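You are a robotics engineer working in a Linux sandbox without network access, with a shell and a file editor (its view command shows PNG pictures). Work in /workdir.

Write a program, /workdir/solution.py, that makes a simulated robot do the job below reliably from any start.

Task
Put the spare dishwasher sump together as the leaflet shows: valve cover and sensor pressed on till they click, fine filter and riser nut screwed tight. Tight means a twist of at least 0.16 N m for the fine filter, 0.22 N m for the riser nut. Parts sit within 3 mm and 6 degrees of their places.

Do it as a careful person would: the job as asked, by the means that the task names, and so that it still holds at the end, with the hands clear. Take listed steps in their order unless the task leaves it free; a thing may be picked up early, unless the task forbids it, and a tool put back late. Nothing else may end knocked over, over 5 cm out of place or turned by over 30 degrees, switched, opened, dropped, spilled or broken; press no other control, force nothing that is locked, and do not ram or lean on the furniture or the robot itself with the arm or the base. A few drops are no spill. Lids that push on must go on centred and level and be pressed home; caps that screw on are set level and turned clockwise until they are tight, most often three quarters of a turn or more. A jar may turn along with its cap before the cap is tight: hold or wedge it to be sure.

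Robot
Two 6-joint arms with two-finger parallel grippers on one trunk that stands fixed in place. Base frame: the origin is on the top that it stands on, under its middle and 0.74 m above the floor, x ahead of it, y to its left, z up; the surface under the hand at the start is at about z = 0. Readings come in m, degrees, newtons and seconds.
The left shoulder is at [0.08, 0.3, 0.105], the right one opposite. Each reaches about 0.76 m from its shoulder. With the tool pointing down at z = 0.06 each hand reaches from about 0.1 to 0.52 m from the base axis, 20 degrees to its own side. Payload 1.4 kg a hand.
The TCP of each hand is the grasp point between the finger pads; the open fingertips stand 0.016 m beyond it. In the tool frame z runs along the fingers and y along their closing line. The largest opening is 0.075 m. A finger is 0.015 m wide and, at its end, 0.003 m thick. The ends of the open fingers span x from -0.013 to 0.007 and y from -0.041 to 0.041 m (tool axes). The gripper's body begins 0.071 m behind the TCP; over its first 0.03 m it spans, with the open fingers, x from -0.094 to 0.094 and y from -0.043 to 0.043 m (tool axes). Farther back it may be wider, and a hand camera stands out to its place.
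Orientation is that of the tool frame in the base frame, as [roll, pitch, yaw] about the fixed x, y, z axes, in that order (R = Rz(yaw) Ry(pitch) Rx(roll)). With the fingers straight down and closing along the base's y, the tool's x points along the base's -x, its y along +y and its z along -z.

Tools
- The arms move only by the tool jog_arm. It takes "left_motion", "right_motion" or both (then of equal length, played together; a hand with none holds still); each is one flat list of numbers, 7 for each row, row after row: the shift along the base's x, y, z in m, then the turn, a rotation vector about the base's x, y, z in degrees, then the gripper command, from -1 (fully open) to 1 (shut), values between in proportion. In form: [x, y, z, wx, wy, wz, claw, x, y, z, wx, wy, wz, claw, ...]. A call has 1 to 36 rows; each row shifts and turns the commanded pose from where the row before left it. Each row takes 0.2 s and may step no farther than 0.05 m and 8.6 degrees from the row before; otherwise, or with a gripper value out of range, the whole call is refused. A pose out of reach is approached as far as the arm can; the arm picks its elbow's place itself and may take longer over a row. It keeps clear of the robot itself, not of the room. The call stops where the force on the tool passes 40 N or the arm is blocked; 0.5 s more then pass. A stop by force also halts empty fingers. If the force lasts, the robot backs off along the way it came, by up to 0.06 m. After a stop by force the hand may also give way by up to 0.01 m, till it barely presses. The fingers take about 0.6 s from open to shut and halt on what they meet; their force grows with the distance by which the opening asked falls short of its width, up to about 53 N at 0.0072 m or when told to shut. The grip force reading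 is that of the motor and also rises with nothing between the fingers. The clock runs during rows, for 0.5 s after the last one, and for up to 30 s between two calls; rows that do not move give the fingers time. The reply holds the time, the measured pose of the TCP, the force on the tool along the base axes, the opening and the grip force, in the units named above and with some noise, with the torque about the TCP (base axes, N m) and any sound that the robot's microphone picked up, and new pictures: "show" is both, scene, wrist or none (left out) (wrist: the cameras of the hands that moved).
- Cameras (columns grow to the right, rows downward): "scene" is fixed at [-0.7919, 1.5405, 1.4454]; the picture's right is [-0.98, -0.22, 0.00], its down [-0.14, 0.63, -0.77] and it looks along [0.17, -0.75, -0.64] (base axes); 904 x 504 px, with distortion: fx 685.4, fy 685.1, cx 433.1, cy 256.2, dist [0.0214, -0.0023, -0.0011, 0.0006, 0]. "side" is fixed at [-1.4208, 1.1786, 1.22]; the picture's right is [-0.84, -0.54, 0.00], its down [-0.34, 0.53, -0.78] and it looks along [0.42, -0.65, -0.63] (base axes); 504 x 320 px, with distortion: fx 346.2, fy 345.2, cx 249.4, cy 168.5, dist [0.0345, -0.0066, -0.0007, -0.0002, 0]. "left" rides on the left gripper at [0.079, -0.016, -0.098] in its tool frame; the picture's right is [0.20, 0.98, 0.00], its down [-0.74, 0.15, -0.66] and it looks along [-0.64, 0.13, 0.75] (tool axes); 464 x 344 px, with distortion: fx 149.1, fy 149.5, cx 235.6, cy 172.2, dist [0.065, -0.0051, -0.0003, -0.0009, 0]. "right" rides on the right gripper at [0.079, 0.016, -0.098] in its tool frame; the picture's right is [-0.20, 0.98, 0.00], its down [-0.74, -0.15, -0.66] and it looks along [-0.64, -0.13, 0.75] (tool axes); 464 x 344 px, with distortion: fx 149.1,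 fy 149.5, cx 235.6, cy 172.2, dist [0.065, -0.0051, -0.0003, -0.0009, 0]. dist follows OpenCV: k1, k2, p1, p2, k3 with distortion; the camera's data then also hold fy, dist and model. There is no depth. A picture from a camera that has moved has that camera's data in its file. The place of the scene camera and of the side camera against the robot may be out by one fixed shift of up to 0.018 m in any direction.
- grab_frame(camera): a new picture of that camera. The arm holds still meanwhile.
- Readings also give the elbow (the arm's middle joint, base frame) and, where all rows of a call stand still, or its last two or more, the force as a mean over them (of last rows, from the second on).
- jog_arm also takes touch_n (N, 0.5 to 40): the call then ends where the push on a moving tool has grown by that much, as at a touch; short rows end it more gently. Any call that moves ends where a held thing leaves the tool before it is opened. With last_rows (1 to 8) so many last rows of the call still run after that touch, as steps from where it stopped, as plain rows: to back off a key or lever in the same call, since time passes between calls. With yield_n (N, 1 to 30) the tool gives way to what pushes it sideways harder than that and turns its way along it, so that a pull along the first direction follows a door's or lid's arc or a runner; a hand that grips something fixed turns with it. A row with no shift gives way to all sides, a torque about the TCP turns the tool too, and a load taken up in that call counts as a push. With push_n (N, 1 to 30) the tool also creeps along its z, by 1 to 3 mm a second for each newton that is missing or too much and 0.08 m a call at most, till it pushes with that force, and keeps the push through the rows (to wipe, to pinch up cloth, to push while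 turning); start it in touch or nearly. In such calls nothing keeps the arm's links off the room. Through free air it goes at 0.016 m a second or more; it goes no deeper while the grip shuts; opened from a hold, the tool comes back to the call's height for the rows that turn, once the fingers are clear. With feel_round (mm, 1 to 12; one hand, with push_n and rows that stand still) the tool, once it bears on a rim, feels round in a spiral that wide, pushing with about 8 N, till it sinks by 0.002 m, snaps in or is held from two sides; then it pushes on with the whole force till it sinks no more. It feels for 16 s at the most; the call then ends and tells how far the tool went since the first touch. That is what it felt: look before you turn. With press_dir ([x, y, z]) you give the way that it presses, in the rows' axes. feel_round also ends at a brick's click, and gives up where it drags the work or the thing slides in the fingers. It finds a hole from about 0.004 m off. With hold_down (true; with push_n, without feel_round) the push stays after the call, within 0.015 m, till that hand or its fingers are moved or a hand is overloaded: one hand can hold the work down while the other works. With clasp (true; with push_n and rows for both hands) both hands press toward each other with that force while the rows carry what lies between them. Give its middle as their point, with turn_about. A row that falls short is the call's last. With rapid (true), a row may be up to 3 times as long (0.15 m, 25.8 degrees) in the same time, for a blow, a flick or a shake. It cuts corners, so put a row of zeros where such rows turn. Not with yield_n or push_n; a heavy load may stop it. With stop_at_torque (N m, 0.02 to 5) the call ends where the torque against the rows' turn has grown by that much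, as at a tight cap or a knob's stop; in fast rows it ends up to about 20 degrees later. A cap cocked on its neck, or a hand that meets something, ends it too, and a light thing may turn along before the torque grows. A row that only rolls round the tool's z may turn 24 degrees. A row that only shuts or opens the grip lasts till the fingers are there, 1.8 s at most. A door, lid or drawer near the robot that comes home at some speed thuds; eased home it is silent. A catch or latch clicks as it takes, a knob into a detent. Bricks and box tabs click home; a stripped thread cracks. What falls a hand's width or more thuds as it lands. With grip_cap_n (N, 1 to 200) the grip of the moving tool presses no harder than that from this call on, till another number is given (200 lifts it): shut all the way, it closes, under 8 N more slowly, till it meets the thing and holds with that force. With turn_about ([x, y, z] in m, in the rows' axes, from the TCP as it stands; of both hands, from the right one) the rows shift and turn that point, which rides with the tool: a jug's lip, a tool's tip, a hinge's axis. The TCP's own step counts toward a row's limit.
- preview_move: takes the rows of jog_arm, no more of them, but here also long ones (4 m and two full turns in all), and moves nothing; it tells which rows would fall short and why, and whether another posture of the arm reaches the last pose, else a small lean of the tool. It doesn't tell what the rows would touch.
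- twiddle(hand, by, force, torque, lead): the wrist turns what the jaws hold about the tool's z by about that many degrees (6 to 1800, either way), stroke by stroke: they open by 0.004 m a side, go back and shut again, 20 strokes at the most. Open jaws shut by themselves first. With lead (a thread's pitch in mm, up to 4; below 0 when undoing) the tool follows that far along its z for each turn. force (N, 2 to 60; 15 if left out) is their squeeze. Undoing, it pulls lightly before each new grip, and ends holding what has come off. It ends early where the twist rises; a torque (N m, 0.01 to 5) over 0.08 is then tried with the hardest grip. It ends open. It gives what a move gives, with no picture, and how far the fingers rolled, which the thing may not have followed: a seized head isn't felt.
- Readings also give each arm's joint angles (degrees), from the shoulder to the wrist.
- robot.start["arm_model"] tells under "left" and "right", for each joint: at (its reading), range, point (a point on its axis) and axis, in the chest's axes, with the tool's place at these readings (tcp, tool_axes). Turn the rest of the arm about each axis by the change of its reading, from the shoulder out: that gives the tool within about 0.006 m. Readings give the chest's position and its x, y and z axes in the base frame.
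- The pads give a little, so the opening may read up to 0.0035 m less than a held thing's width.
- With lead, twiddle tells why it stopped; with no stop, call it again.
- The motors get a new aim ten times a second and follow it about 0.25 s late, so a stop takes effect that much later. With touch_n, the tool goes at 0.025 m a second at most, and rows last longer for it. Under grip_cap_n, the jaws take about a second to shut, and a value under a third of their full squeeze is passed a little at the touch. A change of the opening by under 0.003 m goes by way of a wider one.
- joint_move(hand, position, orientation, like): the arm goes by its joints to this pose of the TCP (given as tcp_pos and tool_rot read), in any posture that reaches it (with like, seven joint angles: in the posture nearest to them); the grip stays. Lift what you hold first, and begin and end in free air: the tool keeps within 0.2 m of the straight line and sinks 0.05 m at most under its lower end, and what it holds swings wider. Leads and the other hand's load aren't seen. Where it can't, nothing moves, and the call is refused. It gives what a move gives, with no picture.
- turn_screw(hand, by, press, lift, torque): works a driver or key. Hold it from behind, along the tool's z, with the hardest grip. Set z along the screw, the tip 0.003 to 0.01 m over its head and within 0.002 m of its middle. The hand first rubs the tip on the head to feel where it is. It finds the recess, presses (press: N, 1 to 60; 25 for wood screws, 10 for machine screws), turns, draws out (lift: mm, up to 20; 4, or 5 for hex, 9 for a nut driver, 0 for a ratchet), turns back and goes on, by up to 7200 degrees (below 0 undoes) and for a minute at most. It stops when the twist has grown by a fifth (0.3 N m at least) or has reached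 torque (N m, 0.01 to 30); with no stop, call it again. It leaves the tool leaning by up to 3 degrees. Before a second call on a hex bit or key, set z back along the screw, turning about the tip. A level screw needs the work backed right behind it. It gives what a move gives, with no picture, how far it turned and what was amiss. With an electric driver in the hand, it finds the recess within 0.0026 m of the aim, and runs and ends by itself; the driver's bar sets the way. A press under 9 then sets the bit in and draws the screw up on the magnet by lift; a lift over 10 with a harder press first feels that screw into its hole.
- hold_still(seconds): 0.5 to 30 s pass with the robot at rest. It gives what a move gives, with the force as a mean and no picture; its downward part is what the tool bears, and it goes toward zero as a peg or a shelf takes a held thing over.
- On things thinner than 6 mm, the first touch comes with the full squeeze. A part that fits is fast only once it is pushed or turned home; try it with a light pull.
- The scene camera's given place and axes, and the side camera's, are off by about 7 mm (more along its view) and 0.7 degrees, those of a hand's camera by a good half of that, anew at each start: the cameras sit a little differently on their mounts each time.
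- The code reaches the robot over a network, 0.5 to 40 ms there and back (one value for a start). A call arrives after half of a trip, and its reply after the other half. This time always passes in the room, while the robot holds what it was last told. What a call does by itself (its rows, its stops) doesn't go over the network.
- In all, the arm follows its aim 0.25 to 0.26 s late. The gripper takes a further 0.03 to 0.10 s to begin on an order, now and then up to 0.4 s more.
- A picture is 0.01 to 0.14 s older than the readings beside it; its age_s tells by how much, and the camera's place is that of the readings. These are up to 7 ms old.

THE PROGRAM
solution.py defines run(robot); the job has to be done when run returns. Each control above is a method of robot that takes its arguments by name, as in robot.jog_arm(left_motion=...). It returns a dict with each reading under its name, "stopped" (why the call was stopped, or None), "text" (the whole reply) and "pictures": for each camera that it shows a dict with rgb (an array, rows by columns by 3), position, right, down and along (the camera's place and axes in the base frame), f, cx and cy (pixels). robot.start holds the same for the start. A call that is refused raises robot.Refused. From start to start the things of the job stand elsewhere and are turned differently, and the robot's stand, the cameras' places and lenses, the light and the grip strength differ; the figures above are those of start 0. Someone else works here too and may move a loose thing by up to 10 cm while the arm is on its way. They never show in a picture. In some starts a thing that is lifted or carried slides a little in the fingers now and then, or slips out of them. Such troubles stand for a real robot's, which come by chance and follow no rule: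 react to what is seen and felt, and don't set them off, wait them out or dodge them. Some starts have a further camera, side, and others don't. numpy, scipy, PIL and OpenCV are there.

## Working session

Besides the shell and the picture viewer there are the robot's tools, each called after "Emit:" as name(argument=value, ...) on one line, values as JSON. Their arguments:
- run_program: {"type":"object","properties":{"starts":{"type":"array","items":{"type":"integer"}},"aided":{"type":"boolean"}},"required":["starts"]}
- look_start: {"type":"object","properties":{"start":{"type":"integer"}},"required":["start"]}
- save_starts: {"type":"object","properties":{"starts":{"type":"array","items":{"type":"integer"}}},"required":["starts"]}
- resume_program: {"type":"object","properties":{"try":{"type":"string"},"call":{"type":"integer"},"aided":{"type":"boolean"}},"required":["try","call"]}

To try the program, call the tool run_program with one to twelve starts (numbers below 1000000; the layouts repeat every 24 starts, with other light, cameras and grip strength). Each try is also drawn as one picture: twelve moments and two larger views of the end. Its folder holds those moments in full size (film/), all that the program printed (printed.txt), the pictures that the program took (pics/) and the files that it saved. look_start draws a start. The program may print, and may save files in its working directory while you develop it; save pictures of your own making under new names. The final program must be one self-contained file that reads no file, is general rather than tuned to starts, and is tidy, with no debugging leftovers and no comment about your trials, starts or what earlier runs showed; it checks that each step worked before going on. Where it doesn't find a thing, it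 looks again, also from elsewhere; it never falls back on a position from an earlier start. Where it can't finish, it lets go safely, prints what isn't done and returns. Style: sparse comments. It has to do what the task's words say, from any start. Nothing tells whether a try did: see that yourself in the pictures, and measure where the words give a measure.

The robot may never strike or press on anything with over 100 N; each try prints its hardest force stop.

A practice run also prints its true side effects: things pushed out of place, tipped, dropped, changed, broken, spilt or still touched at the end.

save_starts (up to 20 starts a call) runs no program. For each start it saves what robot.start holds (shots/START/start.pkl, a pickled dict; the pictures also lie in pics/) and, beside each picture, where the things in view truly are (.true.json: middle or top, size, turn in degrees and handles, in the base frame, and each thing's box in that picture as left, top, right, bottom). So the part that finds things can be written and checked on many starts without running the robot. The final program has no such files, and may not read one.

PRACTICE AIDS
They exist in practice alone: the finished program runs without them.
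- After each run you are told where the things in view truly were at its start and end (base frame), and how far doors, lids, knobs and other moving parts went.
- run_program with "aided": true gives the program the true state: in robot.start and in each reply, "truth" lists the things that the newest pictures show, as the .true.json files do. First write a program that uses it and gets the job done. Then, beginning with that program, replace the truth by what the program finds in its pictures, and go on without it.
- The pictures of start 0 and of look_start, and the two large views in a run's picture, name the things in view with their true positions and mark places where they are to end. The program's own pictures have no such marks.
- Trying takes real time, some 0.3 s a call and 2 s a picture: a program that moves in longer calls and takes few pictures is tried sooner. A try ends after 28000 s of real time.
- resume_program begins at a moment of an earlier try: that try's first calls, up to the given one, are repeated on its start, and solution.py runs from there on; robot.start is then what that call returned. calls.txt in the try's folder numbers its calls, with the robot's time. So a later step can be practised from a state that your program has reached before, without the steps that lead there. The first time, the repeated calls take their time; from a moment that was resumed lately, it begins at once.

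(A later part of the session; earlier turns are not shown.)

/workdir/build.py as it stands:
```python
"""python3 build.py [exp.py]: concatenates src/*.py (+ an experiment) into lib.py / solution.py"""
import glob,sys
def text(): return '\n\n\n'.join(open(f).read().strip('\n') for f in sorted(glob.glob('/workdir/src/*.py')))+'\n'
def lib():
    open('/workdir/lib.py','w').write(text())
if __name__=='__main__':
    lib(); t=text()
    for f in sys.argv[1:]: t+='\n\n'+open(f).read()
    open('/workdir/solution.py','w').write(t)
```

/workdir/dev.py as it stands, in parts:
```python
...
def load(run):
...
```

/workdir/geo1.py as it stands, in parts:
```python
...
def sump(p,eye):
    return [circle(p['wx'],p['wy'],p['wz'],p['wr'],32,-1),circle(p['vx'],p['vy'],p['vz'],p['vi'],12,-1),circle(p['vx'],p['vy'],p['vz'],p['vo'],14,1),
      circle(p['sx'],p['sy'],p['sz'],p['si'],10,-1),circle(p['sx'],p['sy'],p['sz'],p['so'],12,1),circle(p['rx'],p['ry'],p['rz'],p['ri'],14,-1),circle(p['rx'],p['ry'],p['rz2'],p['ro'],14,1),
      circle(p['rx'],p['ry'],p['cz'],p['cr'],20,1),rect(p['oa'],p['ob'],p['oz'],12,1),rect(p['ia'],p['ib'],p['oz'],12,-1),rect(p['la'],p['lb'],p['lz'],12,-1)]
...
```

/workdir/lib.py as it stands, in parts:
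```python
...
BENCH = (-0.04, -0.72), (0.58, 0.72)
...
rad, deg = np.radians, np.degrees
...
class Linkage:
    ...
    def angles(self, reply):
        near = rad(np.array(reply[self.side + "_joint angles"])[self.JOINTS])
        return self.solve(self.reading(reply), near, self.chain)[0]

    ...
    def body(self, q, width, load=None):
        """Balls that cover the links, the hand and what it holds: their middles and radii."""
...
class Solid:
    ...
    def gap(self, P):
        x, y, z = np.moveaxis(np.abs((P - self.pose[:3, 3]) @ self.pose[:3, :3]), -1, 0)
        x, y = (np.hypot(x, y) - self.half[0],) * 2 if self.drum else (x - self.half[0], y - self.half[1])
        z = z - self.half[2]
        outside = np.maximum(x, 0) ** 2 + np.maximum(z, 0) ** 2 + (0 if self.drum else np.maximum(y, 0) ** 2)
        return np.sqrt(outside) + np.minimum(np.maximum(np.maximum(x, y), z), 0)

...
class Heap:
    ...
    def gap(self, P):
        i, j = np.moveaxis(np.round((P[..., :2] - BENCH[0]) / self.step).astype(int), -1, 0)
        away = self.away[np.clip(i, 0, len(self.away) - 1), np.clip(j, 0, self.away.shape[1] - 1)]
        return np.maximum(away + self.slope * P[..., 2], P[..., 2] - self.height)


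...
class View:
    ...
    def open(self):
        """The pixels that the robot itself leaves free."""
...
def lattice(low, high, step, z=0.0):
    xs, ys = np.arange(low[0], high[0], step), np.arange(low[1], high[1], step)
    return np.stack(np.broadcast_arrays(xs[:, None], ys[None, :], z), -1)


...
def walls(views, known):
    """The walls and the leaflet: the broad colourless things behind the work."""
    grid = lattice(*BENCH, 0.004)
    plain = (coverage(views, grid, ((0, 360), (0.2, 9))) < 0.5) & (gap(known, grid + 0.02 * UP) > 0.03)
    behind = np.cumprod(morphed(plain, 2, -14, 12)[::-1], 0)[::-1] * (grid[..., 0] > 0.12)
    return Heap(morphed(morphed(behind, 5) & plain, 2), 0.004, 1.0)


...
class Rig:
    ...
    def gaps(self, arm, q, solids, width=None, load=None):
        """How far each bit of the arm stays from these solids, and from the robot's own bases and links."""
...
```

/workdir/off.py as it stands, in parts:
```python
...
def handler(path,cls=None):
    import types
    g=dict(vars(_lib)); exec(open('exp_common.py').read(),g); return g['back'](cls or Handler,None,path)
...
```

```bash
cd /workdir; cat src/15_shapes.py src/10_linkage.py; cat exp_common.py exp_run.py mk.sh sm.sh n.sh off.py
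```

```text
class Solid:
    """A box, or an upright drum, between these bounds (mm) of a frame."""

    def __init__(self, xs, ys, zs, drum=False, pose=np.eye(4)):
        bounds = np.array([xs, ys, zs], float) / 1000
        self.pose, self.half, self.drum = pose @ frame(bounds.mean(1)), np.ptp(bounds, axis=1) / 2, drum

    def at(self, pose):
        moved = copy(self)
        moved.pose = pose @ self.pose
        return moved

    @property
    def top(self):
        return self.pose[2, 3] + np.abs(self.pose[2, :3]) @ self.half

    def skin(self):
        """Points along the top and bottom edges."""
        around = np.array([(np.cos(a), np.sin(a)) for a in np.arange(16) * np.pi / 8])
        if not self.drum:
            around /= np.abs(around).max(1, keepdims=True)
        return carry(self.pose, np.array([(*p, z) for p in around for z in (-1, 1)]) * self.half)

    def gap(self, P):
        x, y, z = np.moveaxis(np.abs((P - self.pose[:3, 3]) @ self.pose[:3, :3]), -1, 0)
        x, y = (np.hypot(x, y) - self.half[0],) * 2 if self.drum else (x - self.half[0], y - self.half[1])
        z = z - self.half[2]
        outside = np.maximum(x, 0) ** 2 + np.maximum(z, 0) ** 2 + (0 if self.drum else np.maximum(y, 0) ** 2)
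        return np.sqrt(outside) + np.minimum(np.maximum(np.maximum(x, y), z), 0)

    def blocks(self, P, eye, inset=0.0):
        """Whether the lines from these points to the eye pass through, deeper than the inset."""
        P, way, half = (P - self.pose[:3, 3]) @ self.pose[:3, :3], (eye - P) @ self.pose[:3, :3] + 1e-12, self.half - inset
        enter, leave = np.sort((np.array([[-half], [half]]) - P) / way, axis=0)
        if self.drum:
            a, b, c = ((u[:, :2] * v[:, :2]).sum(1, keepdims=True) for u, v in ((way, way), (P, way), (P, P)))
            root = np.sqrt(np.maximum(b * b - a * (c - half[0] ** 2), 0))
            enter[:, :2], leave[:, :2] = (-b - root) / a, (-b + root) / a
        return np.maximum(enter.max(1), 0) < np.minimum(leave.min(1), 1)


class Heap:
    """What rises from the marked cells of the bench, its sides leaning inward by the slope."""

    def __init__(self, marked, step, height, slope=0.0):
        outside, inside = (cv2.distanceTransform(m.astype(np.uint8), cv2.DIST_L2, 5) for m in (~marked, marked))
        self.away, self.step, self.height, self.slope = np.clip((outside - inside) * step, -1, 1), step, height, slope

    def gap(self, P):
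        i, j = np.moveaxis(np.round((P[..., :2] - BENCH[0]) / self.step).astype(int), -1, 0)
        away = self.away[np.clip(i, 0, len(self.away) - 1), np.clip(j, 0, self.away.shape[1] - 1)]
        return np.maximum(away + self.slope * P[..., 2], P[..., 2] - self.height)


def drum(radius, zs, x=0, y=0):
    return Solid((x - radius, x + radius), (y - radius, y + radius), zs, True)


def fence(outer, inner, zs):
    (a, b), (c, d) = outer, inner
    return [Solid(xs, ys, zs) for xs, ys in (((c, a), (-b, b)), ((-a, -c), (-b, b)),
                                             ((-a, a), (d, b)), ((-a, a), (-b, -d)))]


def nearby(solids, point, reach):
    return [solid for solid in solids if solid.gap(point) < reach]


def gap(solids, P):
    return reduce(np.minimum, (solid.gap(P) for solid in solids), np.full(P.shape[:-1], 1.0))


def hidden(solids, P, eye, lead=0.0, inset=0.0):
    """Which points the solids hide, leaving out the first stretch of the way to the eye."""
    P = P + lead * unit(eye - P)
    return reduce(np.logical_or, (solid.blocks(P, eye, inset) for solid in solids), np.zeros(len(P), bool))


# An edge is a row: point, direction, and the colour that grows to its left as seen (zeros for any change).
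BRIGHT, ANY = np.full(3, 1 / 3), np.zeros(3)


def edges_along(corners, spacing, colour=BRIGHT):
    rows = []
    for a, b in zip(np.array(corners[:-1], float), np.array(corners[1:], float)):
        for t in np.linspace(0.12, 0.88, int(norm(b - a) / spacing) + 2):
            rows.append(np.r_[(a + t * (b - a)) / 1000, unit(b - a), colour])
    return np.array(rows)


def circle(radius, z, colour, x=0, y=0):
    n = int(18 + 1.2 * radius)
    c, s = np.cos(np.arange(n) * 2 * np.pi / n), np.sin(np.arange(n) * 2 * np.pi / n)
    return np.c_[(radius * np.c_[c, s, 0 * c] + [x, y, z]) / 1000, -s, c, 0 * c, np.tile(colour, (n, 1))]


def oblong(a, b, z, colour, x=0, y=0, spacing=12):
    turn = [(1, -1), (1, 1), (-1, 1), (-1, -1), (1, -1)]
    return edges_along([(x + i * a, y + j * b, z) for i, j in turn], spacing, colour)


class Shape:
    """What a thing fills and which edges it shows, in its own frame."""

    def __init__(self, solids, lines=()):
        self.solids = solids
        self.lines = np.vstack([np.zeros((0, 9)), *lines])
        self.height = max(solid.top for solid in solids)
        self.radius = max(solid.half[:2].max() for solid in solids)
        self.skin = np.vstack([solid.skin() for solid in solids])

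    def at(self, pose):
        return [solid.at(pose) for solid in self.solids]

    def outline(self, eye):
        return self.lines[:0]

    def edges(self, eye):
        rows = np.vstack([self.lines, self.outline(eye)])
        return rows[~hidden(self.solids, rows[:, :3], eye, 0.002, 0.0002)]


class Turned(Shape):
    """A stack of drums, each (radius, bottom, top) in mm."""

    def __init__(self, steps, colour, lines=(), extras=()):
        super().__init__([drum(r, zs) for r, *zs in steps] + list(extras), lines)
        self.steps, self.colour = np.array(steps, float), colour
        self.rims = np.vstack([circle(r, z, colour) for r, *zs in steps for z in zs])

    def outline(self, eye):
        rows = [self.rims]
        for (r, low, high), way in product(self.steps, (-1, 1)):
            a = np.arctan2(eye[1], eye[0]) + way * np.arccos(min(1, r / 1000 / norm(eye[:2])))
            rows.append(edges_along([(r * np.cos(a), r * np.sin(a), z) for z in (low, high)], 5, self.colour))
        rows = np.vstack(rows)
        aside = 0.0004 * unit(cross(eye - rows[:, :3], rows[:, 3:6]))
        left, right = (hidden(self.solids[:len(self.steps)], rows[:, :3] + a, eye, -0.1) for a in (aside, -aside))
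        side = left * 1 - right
        rows[:, 3:6] *= side[:, None]
        return rows[side != 0]


class Ball(Turned):
    def edges(self, eye):
        middle = UP * self.radius
        R = Rotation.align_vectors([unit(eye - middle)], [UP])[0].as_matrix()
        rows = circle(1000 * self.radius, 0, self.colour)
        return np.c_[middle + rows[:, :3] @ R.T, rows[:, 3:6] @ R.T, rows[:, 6:]]


WELL, RISER, SEAT, SOCKET = (0, 42), (20, -48), (-28, -12), (-30, -58)
SUMP = Shape(
    [Solid((-62, 62), (-92, 92), (0, 39.5)), *fence((62, 92), (54, 82), (0, 61.5)),
     *fence((62, 92), (58, 88), (0, 65.7)), Solid((62, 120), (-55, 65), (0, 56)), Solid((-88, -62), (-64, -36), (0, 36)),
     drum(10, (0, 81), *RISER), drum(17, (0, 52.3), *RISER), drum(11, (0, 49.3), *SEAT), drum(8.4, (0, 47.3), *SOCKET)],
    [circle(26.8, 39.7, -BRIGHT, *WELL), circle(8.9, 49.3, -BRIGHT, *SEAT), circle(11, 49.3, BRIGHT, *SEAT),
     circle(5.45, 47.3, -BRIGHT, *SOCKET), circle(8.4, 47.3, BRIGHT, *SOCKET), circle(7.3, 81.2, -BRIGHT, *RISER),
     oblong(62, 92, 65.8, BRIGHT), oblong(58.2, 88.1, 65.8, -BRIGHT), oblong(54, 82.1, 61.6, -BRIGHT)])


TIP = 0.016
# A finger's cuts from the tip up (mm): place along the tool, its back edge, its thickness.
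FINGER = np.array([(16, -6, 2.5), (8, -11, 4), (0, -17, 5.5), (-13, -29, 8), (-25, -38, 13), (-38, -48, 19),
                   (-50, -66, 25), (-58, -90, 26), (-72, -90, 26)]) / 1000


def finger_cut(cut, width, way, count=2):
    z, back, thick = cut
    return [(x, way * (width / 2 + y), z) for x in np.linspace(back, 0.006, count) for y in (0, thick)]
class Linkage:
    """An arm's kinematics, and the errors that lie between its readings and its true pose."""

    JOINTS = [0, 1, 3, 4, 5, 6]
    # joint offsets, pose of the foot, sag of three joints, seat of the camera
    SPREAD = np.repeat([0.006, 0.06, 0.015, 0.015, 0.005, 0.005, 0.005, 0.006], [1, 5, 3, 2, 1, 3, 3, 3])

    def __init__(self, start, side):
        model, chest = start["arm_model"][side], np.array(start["chest position"])
        axes, points, zero, limits = (np.array(model[key], float)[self.JOINTS]
                                      for key in ("axis", "point", "at", "range"))
        self.side, self.sign = side, 1 if side == "left" else -1
        self.axes, self.points = unit(axes), points + chest
        self.zero, self.limits = rad(zero), rad(limits)
        self.tool = frame(model["tcp"] + chest, mended(np.transpose(model["tool_axes"])))
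        self.foot = self.points[0] * [1, 1, 0]
        self.screws = np.zeros((6, 4, 4))
        self.screws[:, :3, :3] = skew(self.axes)
        self.screws[:, :3, 3] = cross(self.points, self.axes)
        self.seat = inv(self.reading(start)) @ camera_pose(start["pictures"][side])
        self.errors = np.zeros(len(self.SPREAD))

    def reading(self, reply):
        turn = Rotation.from_euler("xyz", reply[self.side + "_tool_rot"], degrees=True)
        return frame(reply[self.side + "_tcp_pos"], turn.as_matrix())

    def angles(self, reply):
        near = rad(np.array(reply[self.side + "_joint angles"])[self.JOINTS])
        return self.solve(self.reading(reply), near, self.chain)[0]

    @property
    def mount(self):
        return nudged(self.seat, self.errors[15:])

    def chain(self, q, T=np.eye(4)):
        """The tool's pose as it is read, and a point and the axis of each joint."""
        T = np.broadcast_to(T, q.shape[:-1] + (4, 4))
        points, axes = [], []
        for j, S in enumerate(self.screws):
            points.append(T[..., :3, :3] @ self.points[j] + T[..., :3, 3])
            axes.append(T[..., :3, :3] @ self.axes[j])
            a = (q[..., j] - self.zero[j])[..., None, None]
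            T = T @ (np.eye(4) + np.sin(a) * S + (1 - np.cos(a)) * (S @ S))
        return T @ self.tool, np.stack(points, -2), np.stack(axes, -2)

    def weight(self, q):
        """The torque that the arm's weight puts on the shoulder, elbow and wrist."""
        T, points, axes = self.chain(q)
        middles = np.concatenate([(points[..., 1:4, :] + points[..., 2:5, :]) / 2,
                                  points[..., 5:, :] + 0.03 * T[..., None, :3, 2]], -2)
        pulls = np.outer([-13.7, -9.8, -4.4, -10.8], UP)
        return np.stack([(cross(middles[..., j:, :] - points[..., j + 1, None, :], pulls[j:])
                          * axes[..., j + 1, None, :]).sum((-1, -2)) for j in range(3)], -1)

    def true_chain(self, q):
        bent = q + self.errors[:6]
        bent[..., 1:4] += self.errors[12:15] * self.weight(q)
        return self.chain(bent, frame(self.foot) @ twist(self.errors[6:12]) @ frame(-self.foot))

    def true(self, q):
        return self.true_chain(q)[0]

    def solve(self, goal, near=None, chain=None):
        """The joint readings at which the tool truly has these poses, and whether there are any."""
        if near is None:
            wrist = goal[..., :3, :] @ [-0.044, 0, -0.165, 1] - self.foot
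            bearing = np.arctan2(wrist[..., 1], wrist[..., 0])
            near = np.tile(rad([0.0, 20, 80, 70, 90, 0]), bearing.shape + (1,))
            near[..., 0] = bearing * np.sign(self.axes[0, 2])
            near[..., 5] = wrap(hand_yaw(goal) - bearing) * np.sign(self.axes[5, 2])
        q = np.broadcast_to(near, goal.shape[:-2] + (6,)).copy()
        for _ in range(16):
            T, points, axes = (chain or self.true_chain)(q)
            miss = offset(T, goal) * [1, 1, 1, 0.2, 0.2, 0.2]
            if np.abs(miss).max() < 1e-6:
                break
            J = np.concatenate([cross(axes, T[..., None, :3, 3] - points), 0.2 * axes], -1)
            step = np.linalg.solve(J @ J.swapaxes(-1, -2) + 1e-5 * np.eye(6), J @ miss[..., None])[..., 0]
            q += step / np.maximum(1, np.abs(step).max(-1, keepdims=True) / 0.4)
        return q, norm(miss, axis=-1) < 1e-4

    def reach(self, goal, near=None):
        """Like solve, but the tool leans outward as far as the wrist's limit asks."""
        goal = goal.copy()
        for _ in range(8):
            near, found = self.solve(goal, near)
            excess = np.clip(near[..., 3:4] - self.limits[3, 1] + rad(3), 0, 0.4)
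            if excess.max() < 0.005:
                break
            lean = Rotation.from_rotvec(-0.6 * excess * self.chain(near)[2][..., 3, :])
            goal[..., :3, :3] = lean.as_matrix() @ goal[..., :3, :3]
        return near, found & (self.slack(near) > rad(1.5))

    def slack(self, q):
        return np.minimum(q - self.limits[:, 0], self.limits[:, 1] - q).min(-1)

    def sensitivity(self, q):
        """How the camera's pose changes with each of the errors."""
        T, points, axes = self.true_chain(q)
        eye, zero, R = carry(T, self.mount[:3, 3]), np.zeros((3, 3)), T[:3, :3]
        joints = np.c_[cross(axes, eye - points), axes].T
        foot = np.block([[np.eye(3), -skew(eye - self.foot)], [zero, np.eye(3)]])
        return np.c_[joints, foot, joints[:, 1:4] * self.weight(q), np.block([[R, zero], [zero, R]])]

    def body(self, q, width, load=None):
        """Balls that cover the links, the hand and what it holds: their middles and radii."""
        T, points, axes = self.true_chain(q)
        shares = np.linspace(0, 1, 5)[:, None]
        links = [points[..., j, None, :] * (1 - shares) + points[..., j + 1, None, :] * shares for j in (1, 2)]
        links.append(points[..., 4:5, :] + 0.025 * axes[..., 4:5, :])
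        hand = [(x, y, -0.08, 0.022) for x in (-0.08, -0.044, -0.008) for y in (-0.04, 0, 0.04)]
        hand += [(-0.044, 0, z, 0.038) for z in (-0.115, -0.15, -0.19)]
        hand += [(*self.seat[:3, 3] + [0.005, 0, -0.006], 0.032), (0.03, 0, -0.117, 0.018)]
        hand += [(*p, 0) for cut in FINGER for way in (-1, 1) for p in finger_cut(cut, width, way, 3 + (cut[0] < -0.01))]
        hand = np.array(hand if load is None else hand + list(load))
        return np.concatenate(links + [carry(T, hand[:, :3])], -2), np.r_[[0.048] * 11, hand[:, 3]]
import pickle,io,os,traceback,time
np.set_printoptions(precision=1,suppress=True,linewidth=170)
SPY=[None]
def note(*a):
    s=SPY[0]; line=' '.join([str(s.base+len(s.log)-1)]+[('%.4g'%x if isinstance(x,float) else str(x)) for x in a]); s.notes.append(line)
class Spy:
    """records every call and reply"""
    def __init__(s,robot): s._r=robot; s.start=robot.start; s.Refused=robot.Refused; s.log=[robot.start]; s.calls=[None]; s.notes=[]; s.base=0; SPY[0]=s
    def __getattr__(s,name):
        def call(**k):
            r=getattr(s._r,name)(**k); s.log.append(r); s.calls.append((name,k)); return r
        return call
    def save(s):
        pickle.dump(s.log,open('log.pkl','wb')); pickle.dump(s.calls,open('calls.pkl','wb')); open('base.txt','w').write(str(s.base)); open('notes.txt','w').write('\n'.join(s.notes)+'\n')
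def keep(S):
    d=dict(S.__dict__); d['views']=[]; d['reply']=None; n=SPY[0].base+len(SPY[0].log)-1
    d['arms']=[a.__dict__ for a in S.arms]; d['parts']=[{k:v for k,v in p.__dict__.items() if k in ('pose','done')} for p in S.parts]; d.pop('plate')
    for k in ('walls','cloths'): d[k]=[h.__dict__ for h in d[k]]
    d['trays']=list(S.trays.values()); d.pop('furniture'); d.pop('robot'); d.pop('survey',0); d.pop('install',0)
    pickle.dump(d,open('state_%d.pkl'%n,'wb')); note('KEEP')
def back(cls,robot,path):
    d=pickle.load(open(path,'rb')); S=cls.__new__(cls); S.__dict__.update(d); S.robot=robot
    def make(c,x): o=c.__new__(c); o.__dict__.update(x); return o
    S.arms=[make(Arm,{'stance':np.eye(3),**x}) for x in d['arms']]; S.parts=parts(); S.plate=S.parts[4]
    for p,x in zip(S.parts,d['parts']): p.__dict__.update(x)
    S.walls,S.cloths=[[make(Heap,x) for x in d[k]] for k in ('walls','cloths')]; S.trays={t:T for (p,t),T in zip(TRAYS,d['trays'])}
    S.furniture=[drum(45,(0,900))]+[Solid((20,100),(-105,105),(0,8)).at(frame(a.foot*[0,1,0])) for a in S.arms]
    if robot is not None:
        robot.base=int(path.split('_')[-1][:-4]); S.reply=robot.start
        for a in S.arms: a.note(robot.start)
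    return S
def sound(S): return S.reply.get('heard')

def tru(S,name):
    for t in S.reply.get('truth',[]):
        if t['name']==name: return {k:t[k] for k in t if k in ('centre','top','tilt','turn','size')}
def extra(S): return [l for l in S.reply['text'].split('\n') if not l.startswith(('left_','right_','t:','chest','truth'))][:6]
def slid(S,arm,part,pose):
    for t in S.reply.get('truth',[]):
        if t['name']==part.name: return (1000*(np.array(t['centre'])-carry(pose,UP*part.shape.height/2))).round(1),t['tilt']
_run,_advance,_recover,_Job=run,Job.advance,Job.recover,Job
def _adv(S,part):
    keep(S); return _advance(S,part)
def _rec(S,part):
    keep(S); return _recover(S,part)
Job.advance,Job.recover=_adv,_rec
RESUME=None
def run(robot):
    global Job
    robot=Spy(robot); t0=time.time()
    try:
        if RESUME:
            S=back(_Job,robot,RESUME); S.survey=lambda: None; inst=S.install; S.install=lambda p: p.done or inst(p); Job=lambda r: S
        _run(robot)
    except Exception: print(traceback.format_exc())
    finally: note('END',round(time.time()-t0),round(time.process_time())); robot.save()
#!/bin/bash
# mk.sh [run call] : dev build of the whole program, optionally resuming
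python3 build.py exp_common.py exp_run.py
[ -n "$1" ] && sed -i "s#^RESUME=None#RESUME='/workdir/runs/$1/state_$2.pkl'#" solution.py
python3 -m py_compile solution.py
#!/bin/bash
# sm.sh [prefix] : events of all runs with this prefix (default: last)
p=${1:-$(ls runs | tail -1 | cut -c1-3)}
for r in runs/${p}_*; do echo "== $r"; grep -a "TROUBLE\|STOP\|END\|find" $r/notes.txt | sed 's/  */ /g; s/np.float64//g; s/array//g' | cut -c1-${W:-170}; done
#!/bin/bash
# n.sh [run] : notes of a run (default: last)
r=${1:-$(ls runs | tail -1)}; sed "s/'size': \[[^]]*\], //; s/'centre': //; s/np.float64//g; s/  */ /g" runs/$r/notes.txt | cut -c1-${W:-220}
import build; build.lib()
from lib import *
import lib as _lib; _lib.note=_lib.tru=_lib.slid=lambda *a: None
import pickle,sys,time,glob,json,os
np.set_printoptions(precision=4,suppress=True,linewidth=170)
def loadlog(run,upto=999):
    L=pickle.load(open(f'runs/{run}/log.pkl','rb')); arms=[Linkage(L[0],h) for h in ('left','right')]; V=[]
    for i,r in enumerate(L[:upto+1]):
        for a in arms:
            if a.side in r.get('pictures',{}): V.append(View(a,arms,r)); V[-1].i=i
    return L,arms,V
def report(arms,V):
    for a in arms:
        t=a.errors; print(a.side[0],'dq',deg(t[:6]).round(1),'base',(1000*t[6:9]).round(1),deg(t[9:12]).round(2),'sag',deg(t[12:15]).round(2),'mount',(1000*t[15:18]).round(1),deg(t[18:]).round(2))
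    d=np.array([v.slop for v in V]); print('  slop',(1000*d[:,:3].std(0)).round(2),deg(d[:,3:].std(0)).round(3))
def crop(v,P,half,px=480,gamma=0.75,img=None):
    P=np.array(P,float); d=P-v.eye; L=norm(d); z=d/L; x=np.cross(z,UP)
    if norm(x)<0.15: x=-v.pose[:3,0]; x=x-z*(x@z)
    x/=norm(x); y=np.cross(z,x); s=(np.arange(px)-px/2+0.5)/px*2*half
    uv=v.project(P+s[None,:,None]*x+s[:,None,None]*y)
    im=sample(v.colours if img is None else img,uv,cv2.INTER_CUBIC,cv2.BORDER_CONSTANT).clip(0,255)
    eye=v.eye.copy()
    f=lambda Q: (lambda w:(np.stack([w@x,w@y],-1)/(w@z)[...,None]*L/(2*half)*px+px/2-0.5))(np.asarray(Q)-eye)
    return np.ascontiguousarray((255*(im[...,::-1]/255.)**gamma).astype(np.uint8)),f
def dots(im,uv,col=(0,0,255),r=1.2):
    for q in np.reshape(uv,(-1,2)):
        if np.abs(q).max()<5000: cv2.circle(im,tuple((q*16).astype(int)),int(r*16),col,-1,cv2.LINE_AA,4)
def label(im,t): cv2.putText(im,str(t),(2,13),0,0.45,(0,0,255),1); return im
def tile(ims,cols,out='v/a.png'):
    ims=list(ims)
    while len(ims)%cols: ims.append(np.zeros_like(ims[0]))
    cv2.imwrite(out,np.vstack([np.hstack(ims[i:i+cols]) for i in range(0,len(ims),cols)]))
def truth(L,upto=None):
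    D={}
    for r in L[:upto]:
        for t in r.get('truth',[]): D[t['name']]=t
    return D
def cal(run):
    f=f'runs/{run}/cal.pkl'; L,arms,V=loadlog(run)
    if not os.path.exists(f):
        calibrate(arms,V[:20],True)
        for v in V: v.update()
        calibrate(arms,V[:40],False); pickle.dump(([a.errors for a in arms],[v.slop for v in V]),open(f,'wb'))
    E,S=pickle.load(open(f,'rb'))
    for a,e in zip(arms,E): a.errors=e
    for v,s in zip(V,S): v.slop=s; v.update()
    return L,arms,V
def scene(run):
    L,arms,V=cal(run)
    class R: start=L[0]
    S=Scene(R)
    for a,b in zip(S.arms,arms): a.errors=b.errors; a.note(L[-1])
    S.views=V; return L,S
def stored(n):
    S=pickle.load(open(f'runs/008_start{n}/scene.pkl','rb')); S.__class__=Handler; P=parts()
    for a,b in zip(P,S.parts): a.pose=b.pose
    S.parts=P; S.plate=P[4]; return S
def film(run,calls,point,half=0.04,px=260,cols=6,state=None):
    """crops of the hand pictures of these calls round a point (sump frame mm, or 'tcp')"""
    L=pickle.load(open(f'runs/{run}/log.pkl','rb')); st=state or sorted(glob.glob(f'runs/{run}/state_*.pkl'))[0]; d=pickle.load(open(st,'rb')); arms=[]
    for x in d['arms']: a=Arm.__new__(Arm); a.__dict__.update(x); arms.append(a)
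    base=int(open(f'runs/{run}/base.txt').read()) if os.path.exists(f'runs/{run}/base.txt') else 0; ims=[]; V=[]
    for i,r in enumerate(L):
        if i+base in calls:
            for a in arms:
                if a.side in r.get('pictures',{}):
                    v=View(a,arms,r); v.i=i+base; V.append(v); P=carry(v.hand,[0,0,0.01]) if point=='tcp' else carry(d['sump'],np.array(point)/1000); ims.append(label(crop(v,P,half,px)[0],i+base))
    if ims: tile(ims,min(cols,len(ims)))
    return L,V,d
def state(run,n):
    d=pickle.load(open(f'runs/{run}/state_{n}.pkl','rb')); arms=[]
    for x in d['arms']: a=Arm.__new__(Arm); a.__dict__.update(x); arms.append(a)
    return d,arms
def views(run,arms,calls):
    L=pickle.load(open(f'runs/{run}/log.pkl','rb')); base=int(open(f'runs/{run}/base.txt').read()); V=[]
    for i in calls:
        for a in arms:
            if a.side in L[i-base].get('pictures',{}): V.append(View(a,arms,L[i-base])); V[-1].i=i; V[-1].truth={t['name']:t for t in L[i-base].get('truth',[])}
    return V
def overlay(v,items,P,half=0.03,px=500):
    im,f=crop(v,P,half,px)
    for (shape,pose,*scr),col in zip(items,[(0,255,0),(255,0,0),(0,255,255),(255,0,255)]*3):
        dots(im,f(visible_edges(shape,pose,v,scr[0] if scr else ())[1][:,:3]),col)
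    return label(im,v.i)
def handler(path,cls=None):
    import types
    g=dict(vars(_lib)); exec(open('exp_common.py').read(),g); return g['back'](cls or Handler,None,path)
class Replay:
    """answers with the logged replies"""
    class Refused(Exception): pass
    def __init__(s,run): s.L=pickle.load(open(f'runs/{run}/log.pkl','rb')); s.start=s.L[0]; s.i=0
    def jog_arm(s,**k): s.i+=1; return s.L[s.i]
def plan_view(S,extra=(),out='v/a.png',z=0.01,lo=(-0.15,-0.75),hi=(0.7,0.75),step=0.0012,views=None):
    grid=lattice(lo,hi,step,z); im=top_view(views or S.views,grid)[0].clip(0,255).astype(np.uint8)[...,::-1].copy()
    for sol,col in ((S.walls,(255,0,255)),(S.cloths,(0,255,255)),(S.things()+S.furniture,(0,255,0))):
        m=np.zeros(grid.shape[:2],bool)
        for h in (0.002,0.013,0.03): m|=gap(sol,grid*[1,1,0]+UP*h)<0
        im[m&~morphed(m,-1)]=col
    for P,r in extra:
        for p,rr in zip(P,r): cv2.circle(im,(int((p[1]-lo[1])/step),int((p[0]-lo[0])/step)),max(1,int(rr/step)),(255,255,0),1)
    im=np.ascontiguousarray(im[::-1,::-1]); cv2.imwrite(out,im); return im
```

```bash
cd /workdir; cat > t21.py <<'E'
from off import *
L=pickle.load(open('runs/025_start25/log.pkl','rb')); C=pickle.load(open('runs/025_start25/calls.pkl','rb'))
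for i,(r,c) in enumerate(zip(L,C)):
    if c is None: continue
    print(i,r['t'],r['stopped'],{k:(len(v)//7 if 'motion' in k else v) for k,v in c[1].items()},r['right_joint angles'],r['left_joint angles'])
    if r['stopped']:
        print(r['text'][:1500]); print(np.reshape(c[1]['right_motion'],(-1,7)).round(3))
E
python3 t21.py | cut -c1-250 | head -90; cat src/30_calibrate.py
```

```text
1 1.8 None {'left_motion': 6, 'right_motion': 6} [20.4, 6.2, 0.0, 96.0, 77.9, 89.9, 0.7] [20.2, 6.2, 0.0, 96.0, 77.9, 89.7, 0.1]
2 2.5 None {'left_motion': 1, 'right_motion': 1, 'show': 'wrist'} [20.3, 6.2, 0.0, 96.0, 77.9, 89.9, 0.8] [20.2, 6.2, 0.0, 96.0, 77.9, 89.7, 0.1]
3 6.1 None {'left_motion': 15, 'right_motion': 15} [12.6, 0.3, 0.0, 101.8, 78.1, 90.0, 81.8] [12.8, 0.1, 0.0, 102.2, 78.2, 90.1, 82.6]
4 6.8 None {'left_motion': 1, 'right_motion': 1, 'show': 'wrist'} [12.6, 0.4, 0.0, 101.8, 78.1, 90.0, 81.9] [12.7, 0.1, 0.0, 102.2, 78.1, 90.1, 82.6]
5 8.4 None {'left_motion': 5, 'right_motion': 5} [21.2, -16.1, 0.0, 112.7, 83.1, 89.8, 76.8] [21.2, -15.6, 0.0, 112.3, 83.0, 89.8, 76.6]
6 9.1 None {'left_motion': 1, 'right_motion': 1, 'show': 'wrist'} [21.2, -16.1, 0.0, 112.7, 83.1, 89.8, 76.8] [21.2, -15.8, 0.0, 112.3, 83.1, 89.9, 76.6]
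7 11.8 stopped in row 11 (right hand): the arm was blocked; the commanded pose is now the measured one {'left_motion': 11, 'right_motion': 11} [-19.4, -13.4, 0.0, 118.8, 84.6, 66.5, -18.9] [-19.9, -13.5, 0.0, 119.3, 84.3, 66.3, -18.7]
t: 11.8
left_tcp_pos: [0.1992, 0.2932, 0.1316]
left_tool_rot: [-154.5, -2.2, -177.2]
left_contact_force: [0.3, 0.4, 0.1]
left_wrist_torque: [-0.02, -0.03, -0.04]
left_grip_width: 0.0751
left_grip_force: 0.0
left_joint angles: [-19.9, -13.5, 0.0, 119.3, 84.3, 66.3, -18.7]
left_elbow: [0.0208, 0.2861, 0.3621]
right_tcp_pos: [0.2, -0.293, 0.1331]
right_tool_rot: [154.7, -2.0, 177.9]
right_contact_force: [0.3, -0.2, -0.4]
right_wrist_torque: [-0.01, 0.03, 0.0]
right_grip_width: 0.0751
right_grip_force: 0.1
right_joint angles: [-19.4, -13.4, 0.0, 118.8, 84.6, 66.5, -18.9]
right_elbow: [0.0211, -0.2859, 0.362]
left joints allow a turn about the tool's z of: [80.0, -90.0]
right joints allow a turn about the tool's z of: [90.0, -70.0]
the right forearm leant on something, up to 10 N
chest position: [-0.0002, -0.0001, 0.105]
chest axes: [[1.0, 0.0, 0.0], [0.0, 1.0, 0.0], [0.0, 0.0, 1.0]]
stops so far: 1
stopped in row 11 (right hand): the arm was blocked; the commanded pose is now the measured one
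[[-0.001 -0.004 -0.001  0.678  0.647  1.981 -1.   ]
 [-0.003 -0.008 -0.001  1.663  1.195  4.278 -1.   ]
 [-0.004 -0.013 -0.001  3.027  1.234  6.524 -1.   ]
 [-0.003 -0.013 -0.001  3.487  0.425  6.394 -1.   ]
 [-0.003 -0.013 -0.001  3.808 -0.448  6.207 -1.   ]
 [-0.002 -0.012 -0.002  3.975 -1.355  5.966 -1.   ]
 [-0.002 -0.012 -0.002  3.987 -2.262  5.677 -1.   ]
 [-0.001 -0.012 -0.003  3.848 -3.14   5.346 -1.   ]
 [-0.001 -0.012 -0.003  3.568 -3.96   4.983 -1.   ]
 [-0.    -0.007 -0.002  2.112 -2.976  3.028 -1.   ]
 [ 0.    -0.003 -0.001  0.912 -1.476  1.343 -1.   ]]
8 14.5 None {'left_motion': 10} [-19.4, -13.4, 0.0, 118.8, 84.6, 66.5, -18.9] [-29.3, -30.3, 0.0, 109.5, 78.0, 90.2, 0.2]
9 17.2 None {'right_motion': 10} [-30.1, -30.2, 0.0, 109.3, 78.4, 89.7, -0.2] [-29.4, -30.3, 0.0, 109.5, 77.9, 90.1, 0.2]
def grain(view, grid, step):
    """The bench top's wood grain as this view shows it from above, and where it shows."""
    uv = view.project(grid)
    seen = sample(view.wood, uv, cv2.INTER_NEAREST, cv2.BORDER_CONSTANT) & (view.pixel_size(grid) < 0.0045)
    seen = seen.astype(np.float32)
    shade = sample(view.light, uv, cv2.INTER_CUBIC) * seen
    fine, coarse = (blur(shade, s / step) / (blur(seen, s / step) + 1e-4) for s in (0.0012, 0.005))
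    return (fine - coarse) * seen, seen


def best_shift(patch, window):
    """Where the patch lies in the window, from its middle, and how firmly in each direction."""
    score = cv2.matchTemplate(window, patch, cv2.TM_CCOEFF_NORMED)
    at = np.array(np.unravel_index(score.argmax(), score.shape))
    if score.max() < 0.6 or at.min() == 0 or at.max() == len(score) - 1:
        return None
    n = score[at[0] - 1:at[0] + 2, at[1] - 1:at[1] + 2]
    mixed = (n[0, 2] + n[2, 0] - n[2, 2] - n[0, 0]) / 4
    curve = np.array([[2 * n[1, 1] - n[2, 1] - n[0, 1], mixed], [mixed, 2 * n[1, 1] - n[1, 2] - n[1, 0]]])
    firm, ways = np.linalg.eigh(curve)
    if firm[0] < 1e-4:
        return None
    rest = np.linalg.solve(curve, [n[2, 1] - n[0, 1], n[1, 2] - n[1, 0]]) / 2
    if np.abs(rest).max() > 1.2:
        return None
    return at - len(score) // 2 + rest, (ways * np.sqrt(firm / max(1 - n[1, 1], 0.05))).T


def match_grain(views, step, half, reach):
    grid = lattice(*BENCH, step)
    h, r = int(half / step), int(np.ceil(reach / step))
    maps, whole = [], []
    for view in views:
        texture, seen = grain(view, grid, step)
        maps.append(np.pad(texture, h + r))
        whole.append(cv2.blur(seen, (2 * h + 1, 2 * h + 1))[::h, ::h] > 0.93)
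    matches = []
    for i, view in enumerate(views):
        others = sorted(set(range(len(views))) - {i}, key=lambda j: -(whole[i] & whole[j]).sum())
        for j in others[:4] + others[4:30:3]:
            cells = np.argwhere(whole[i] & whole[j]) * h
            for a, b in cells[::len(cells) // 40 + 1]:
                found = best_shift(maps[i][a + r:a + r + 2 * h + 1, b + r:b + r + 2 * h + 1],
                                   maps[j][a:a + 2 * (h + r) + 1, b:b + 2 * (h + r) + 1])
                if found:
                    there = grid[a, b] + np.r_[found[0] * step, 0]
                    matches.append(((i, j), (view.local(grid[a, b]), views[j].local(there)), found[1] / step))
    if len(matches) < 100:
        raise Trouble("the bench top shows too little to calibrate the arms")
    return [np.array(column) for column in zip(*matches)]


def adjust(arms, views, pairs, rays, firmness):
    """Fits the arms' errors so that all views agree on where the grain lies."""
    n, size = len(views), len(Linkage.SPREAD)
    spread = np.concatenate([Linkage.SPREAD] * len(arms) + [np.repeat([0.0004, 0.0012], 3)] * n)
    rows = np.broadcast_to(np.arange(2 * len(pairs)).reshape(-1, 1, 2, 1), (len(pairs), 2, 2, 6))
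    columns = np.broadcast_to(pairs[..., None, None] * 6 + np.arange(6), rows.shape)
    heights = np.array([view.eye[2] for view in views])[pairs].mean(1)
    for tolerance in np.maximum(0.3, 18 * 0.5 ** np.arange(11)):
        poses = np.array([view.pose for view in views])[pairs]
        ways, eyes = np.einsum("nkij,nkj->nki", poses[..., :3, :3], rays), poses[..., :3, 3]
        sight = -ways * eyes[..., 2:] / ways[..., 2:]
        # measured against the cameras' height, or shrinking the world would fit best
        firm = firmness * (heights / eyes[..., 2].mean(1))[:, None, None]
        miss = np.einsum("nij,nj->ni", firm, -np.diff(eyes + sight, axis=1)[:, 0, :2])
        onto = firm[:, None] @ (np.eye(3)[:2] - (ways[..., :2] / ways[..., 2:])[..., None] * UP)
        J = np.concatenate([onto, -onto @ skew(sight)], -1) * np.array([1, -1])[:, None, None]
        J[..., 2] -= (miss / eyes[..., 2].sum(1, keepdims=True))[:, None]
        weight = 0.6 / np.sqrt(tolerance ** 2 + (miss ** 2).sum(1))
        J = csr_matrix(((J * weight[:, None, None, None]).ravel(), (rows.ravel(), columns.ravel())),
                       (2 * len(pairs), 6 * n))
        effect = np.c_[np.zeros((6 * n, size * len(arms))), np.eye(6 * n)]
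        for k, view in enumerate(views):
            first = size * arms.index(view.arm)
            effect[6 * k:6 * k + 6, first:first + size] = view.arm.sensitivity(view.q)
        state = np.concatenate([arm.errors for arm in arms] + [view.slop for view in views])
        state -= np.linalg.solve(effect.T @ (J.T @ J).toarray() @ effect + np.diag(spread ** -2),
                                 effect.T @ (J.T @ (miss * weight[:, None]).ravel()) + state / spread ** 2)
        for k, arm in enumerate(arms):
            arm.errors = state[size * k:size * (k + 1)]
        for view, slop in zip(views, state[size * len(arms):].reshape(n, 6)):
            view.slop = slop
            view.update()
    return np.median(norm(miss, axis=1))


def calibrate(arms, views, rough):
    for stage in ((0.002, 0.024, 0.04), (0.0015, 0.018, 0.008), (0.0012, 0.016, 0.004))[0 if rough else 1:]:
        miss = adjust(arms, views, *match_grain(views, *stage))
    return miss
```

```bash
cd /workdir; ls runs/025_start25 runs/025_start25/film | head -40; grep -a -l "leant" runs/*/log.pkl; cat > t21.py <<'E'
from off import *
import re
for f in sorted(glob.glob('runs/0[012][0-9]_*/log.pkl')):
    if b'leant' not in open(f,'rb').read(): continue
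    L=pickle.load(open(f,'rb'))
    for i,r in enumerate(L):
        for l in r['text'].split('\n'):
            if 'leant' in l: print(f,i,l, r['right_joint angles'] if 'right' in l else r['left_joint angles'],r['right_tcp_pos'] if 'right' in l else r['left_tcp_pos'])
E
python3 t21.py | cut -c1-250 | head -50
```

```text
runs/025_start25:
base.txt
calls.pkl
calls.txt
film
film.png
log.pkl
notes.txt
pics
printed.txt
solution.py

runs/025_start25/film:
00_0s.png
01_0s.png
02_6s.png
03_6s.png
04_6s.png
05_12s.png
06_12s.png
07_17s.png
08_17s.png
09_17s.png
10_17s.png
11_17s.png
runs/006_start1/log.pkl
runs/023_start25/log.pkl
runs/023_start28/log.pkl
runs/024_start25/log.pkl
runs/024_start28/log.pkl
runs/025_start25/log.pkl
runs/025_start28/log.pkl
runs/006_start1/log.pkl 11 the right forearm leant on something, up to 14 N [-18.4, -13.9, 0.0, 115.8, 85.6, 85.0, -57.3] [0.1986, -0.3698, 0.1317]
runs/006_start1/log.pkl 12 the right forearm leant on something, up to 28 N [-21.1, -14.0, 0.0, 114.7, 89.6, 86.4, -39.0] [0.1762, -0.3632, 0.1428]
runs/006_start1/log.pkl 13 the right forearm leant on something, up to 29 N [-21.9, -14.8, 0.0, 115.4, 89.7, 86.5, -30.3] [0.1704, -0.3573, 0.1434]
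runs/023_start25/log.pkl 7 the right forearm leant on something, up to 9 N [-20.8, -13.6, 0.0, 119.4, 85.2, 64.6, -25.0] [0.1979, -0.2941, 0.1323]
runs/023_start25/log.pkl 8 the right forearm leant on something, up to 8 N [-20.8, -13.6, 0.0, 119.4, 85.2, 64.6, -25.1] [0.1979, -0.2941, 0.1322]
runs/023_start25/log.pkl 9 the right forearm leant on something, up to 8 N [31.9, -25.3, 0.0, 116.4, 60.9, 88.0, -1.0] [0.2501, -0.1758, 0.1661]
runs/023_start28/log.pkl 7 the right forearm leant on something, up to 10 N [-21.5, -12.9, 0.0, 119.3, 84.6, 64.8, -25.3] [0.2004, -0.2973, 0.1302]
runs/023_start28/log.pkl 8 the right forearm leant on something, up to 6 N [-21.5, -12.9, 0.0, 119.3, 84.6, 64.8, -25.3] [0.2003, -0.2972, 0.1302]
runs/023_start28/log.pkl 9 the right forearm leant on something, up to 11 N [33.3, -24.7, 0.0, 115.4, 61.8, 88.6, -0.4] [0.2475, -0.1719, 0.1687]
runs/024_start25/log.pkl 7 the right forearm leant on something, up to 17 N [-21.0, -13.7, 0.0, 119.3, 85.4, 64.7, -24.9] [0.1973, -0.2945, 0.1331]
runs/024_start25/log.pkl 8 the right forearm leant on something, up to 7 N [-21.0, -13.7, 0.0, 119.3, 85.4, 64.7, -24.8] [0.1973, -0.2945, 0.1331]
runs/024_start25/log.pkl 9 the right forearm leant on something, up to 7 N [31.9, -25.2, 0.0, 116.4, 60.7, 87.9, -1.7] [0.2512, -0.1757, 0.1659]
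runs/024_start28/log.pkl 7 the right forearm leant on something, up to 16 N [-22.4, -13.2, 0.0, 119.5, 85.1, 64.4, -25.9] [0.1981, -0.298, 0.131]
runs/024_start28/log.pkl 8 the right forearm leant on something, up to 6 N [-22.4, -13.2, 0.0, 119.5, 85.1, 64.5, -26.0] [0.1981, -0.298, 0.1309]
runs/024_start28/log.pkl 9 the right forearm leant on something, up to 5 N [33.5, -24.4, 0.0, 115.4, 61.5, 89.0, -0.3] [0.2493, -0.1717, 0.1678]
runs/025_start25/log.pkl 7 the right forearm leant on something, up to 10 N [-19.4, -13.4, 0.0, 118.8, 84.6, 66.5, -18.9] [0.2, -0.293, 0.1331]
runs/025_start28/log.pkl 7 the right forearm leant on something, up to 8 N [-21.5, -12.9, 0.0, 119.4, 84.8, 64.7, -25.4] [0.1994, -0.2971, 0.1299]
runs/025_start28/log.pkl 8 the right forearm leant on something, up to 6 N [-21.5, -12.9, 0.0, 119.4, 84.8, 64.7, -25.4] [0.1994, -0.2971, 0.1299]
runs/025_start28/log.pkl 9 the right forearm leant on something, up to 5 N [33.6, -25.2, 0.0, 115.9, 61.0, 88.9, -0.3] [0.2485, -0.1711, 0.1683]
```

```bash
cd /workdir; python3 -c "
import cv2
im=cv2.imread('runs/025_start25/film/05_12s.png'); print(im.shape)
import os; print(os.listdir('runs/025_start25/pics'))
"
```

```text
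(400, 640, 3)
['007_left.json', '002_left.png', '005_right.png', '000_scene.png', '007_right.json', '000_left.json', '000_left.png', '005_right.json', '000_scene.json', '000_right.png', '002_left.json', '002_right.png', '002_right.json', '007_left.png', '007_right.png', '005_left.json', '000_side.json', '005_left.png', '000_right.json', '000_side.png']
```

View /workdir/runs/025_start25/film/05_12s.png

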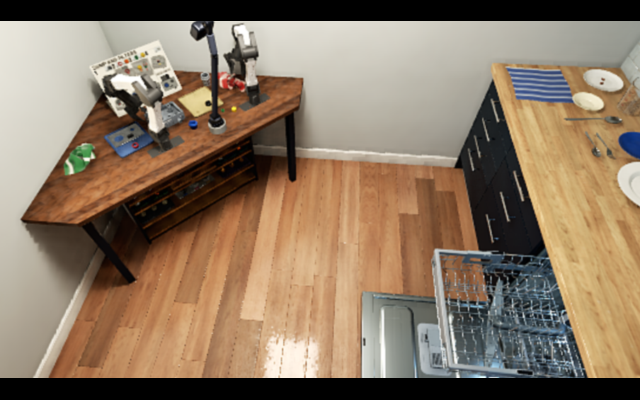

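```bash
cd /workdir; ls runs/024_start25 runs/024_start28 | head -30; cat > t21.py <<'E'
from off import *
for run in ('024_start25','025_start28','024_start27','025_start31','025_start32','025_start33','025_start34'):
    st=sorted(glob.glob(f'runs/{run}/state_*.pkl'),key=lambda s:int(s.split('_')[-1][:-4]))[0]
    S=handler(st); L=pickle.load(open(f'runs/{run}/log.pkl','rb'))
    print(run,'sump',S.sump[:2,3].round(3))
    for a in S.arms:
        q=a.angles(L[7]); m,r=a.body(q,0.075); g=gap(S.walls,m)-r
        k=g.argmin(); print(' ',a.side,k,m[k].round(3),g[k].round(3),'dq',deg(a.errors[:6]).round(1),(1000*a.errors[6:9]).round(), 'own',S.gaps(a,q,[]).min().round(3))
    # wall line
    G=lattice(*BENCH,0.004); w=S.walls[0].away<0
    for y in (-0.6,-0.5,-0.4,-0.3,0.4,0.5,0.6):
        j=int((y+0.72)/0.004); print('   y',y,'x',G[w[:,j],j,0].min().round(3) if w[:,j].any() else None,end='')
    print()
E
python3 t21.py | cut -c1-250 | head -50
```

```text
runs/024_start25:
base.txt
calls.pkl
calls.txt
film
film.png
log.pkl
notes.txt
pics
printed.txt
solution.py
state_130.pkl
state_172.pkl
state_214.pkl
state_256.pkl
state_48.pkl
state_70.pkl
state_86.pkl

runs/024_start28:
base.txt
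calls.pkl
calls.txt
film
film.png
log.pkl
notes.txt
pics
printed.txt
solution.py
024_start25 sump [0.2 0.2]
  left 10 [0.3 0.4 0.3] 0.108 dq [-0.2  0.1 -0.6 -1.3 -0.4 -0.8] [-4.  2. -3.] own 0.007
  right 10 [ 0.3 -0.4  0.3] 0.019 dq [-0.3  0.3  0.3 -0.8 -2.7 -0. ] [ 4. -2. -2.] own 0.001
   y -0.6 x 0.096   y -0.5 x 0.232   y -0.4 x 0.332   y -0.3 x 0.44   y 0.4 x 0.452   y 0.5 x None   y 0.6 x 0.524
025_start28 sump [0.3 0.2]
  left 10 [0.3 0.4 0.3] 0.113 dq [ 0.  -0.3 -0.6 -3.2 -0.4  1.8] [-7. -0. -2.] own 0.012
  right 9 [ 0.3 -0.4  0.3] 0.02 dq [ 0.  -0.  -0.2 -0.7  1.2  0.6] [ 7.  0. -1.] own 0.003
   y -0.6 x 0.108   y -0.5 x 0.192   y -0.4 x 0.336   y -0.3 x 0.456   y 0.4 x 0.46   y 0.5 x None   y 0.6 x 0.524
024_start27 sump [0.3 0.2]
  left 10 [0.3 0.4 0.3] 0.148 dq [-0.   0.3 -0.2 -0.2  0.   4.3] [ 5.  2. -3.] own 0.001
  right 10 [ 0.2 -0.4  0.3] 0.073 dq [-0.1 -0.  -0.2 -2.5 -0.2  2. ] [-5. -2. -2.] own 0.005
   y -0.6 x 0.132   y -0.5 x 0.3   y -0.4 x 0.396   y -0.3 x 0.512   y 0.4 x None   y 0.5 x None   y 0.6 x 0.52
025_start31 sump [0.3 0.2]
  left 10 [0.3 0.4 0.3] 0.142 dq [ 0.2  0.4 -0.3  0.3  1.9 -1.8] [ 7. -2. -2.] own 0.004
  right 10 [ 0.2 -0.4  0.3] 0.075 dq [ 0.2 -0.7  0.9 -3.8  0.6 -1.3] [-7.  2.  1.] own 0.009
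   y -0.6 x 0.2   y -0.5 x 0.3   y -0.4 x 0.4   y -0.3 x 0.508   y 0.4 x None   y 0.5 x None   y 0.6 x 0.52
025_start32 sump [0.3 0.2]
  left 10 [0.3 0.4 0.3] 0.136 dq [-0.1  0.2  0.5  2.1 -0.2  3.6] [ 7.  2. -3.] own -0.006
  right 9 [ 0.2 -0.4  0.3] 0.067 dq [-0.1  0.1  0.5 -1.1 -0.6  0.4] [-7. -2. -2.] own 0.004
   y -0.6 x 0.096   y -0.5 x 0.288   y -0.4 x 0.388   y -0.3 x 0.496   y 0.4 x 0.564   y 0.5 x None   y 0.6 x 0.504
025_start33 sump [0.3 0.2]
  left 10 [0.3 0.4 0.3] 0.172 dq [-0.1 -0.3  0.1  0.3 -0.5 -2.2] [-1.  0. -2.] own 0.003
  right 9 [ 0.3 -0.4  0.3] 0.058 dq [-0.1 -0.1 -0.3  1.1 -1.1 -1.3] [ 1. -0. -3.] own 0.001
   y -0.6 x 0.096   y -0.5 x 0.288   y -0.4 x 0.388   y -0.3 x 0.5   y 0.4 x 0.516   y 0.5 x None   y 0.6 x None
025_start34 sump [0.3 0. ]
  left 10 [0.3 0.4 0.3] 0.14 dq [-0.3 -0.   0.7  0.1 -0.6  3. ] [-1.  4. -2.] own -0.003
  right 9 [ 0.3 -0.4  0.3] 0.14 dq [-0.3 -0.5  0.2  0.2 -3.5  1.7] [ 1. -4. -2.] own -0.001
   y -0.6 x 0.332   y -0.5 x 0.412   y -0.4 x 0.532   y -0.3 x None   y 0.4 x 0.568   y 0.5 x 0.468   y 0.6 x 0.368
```

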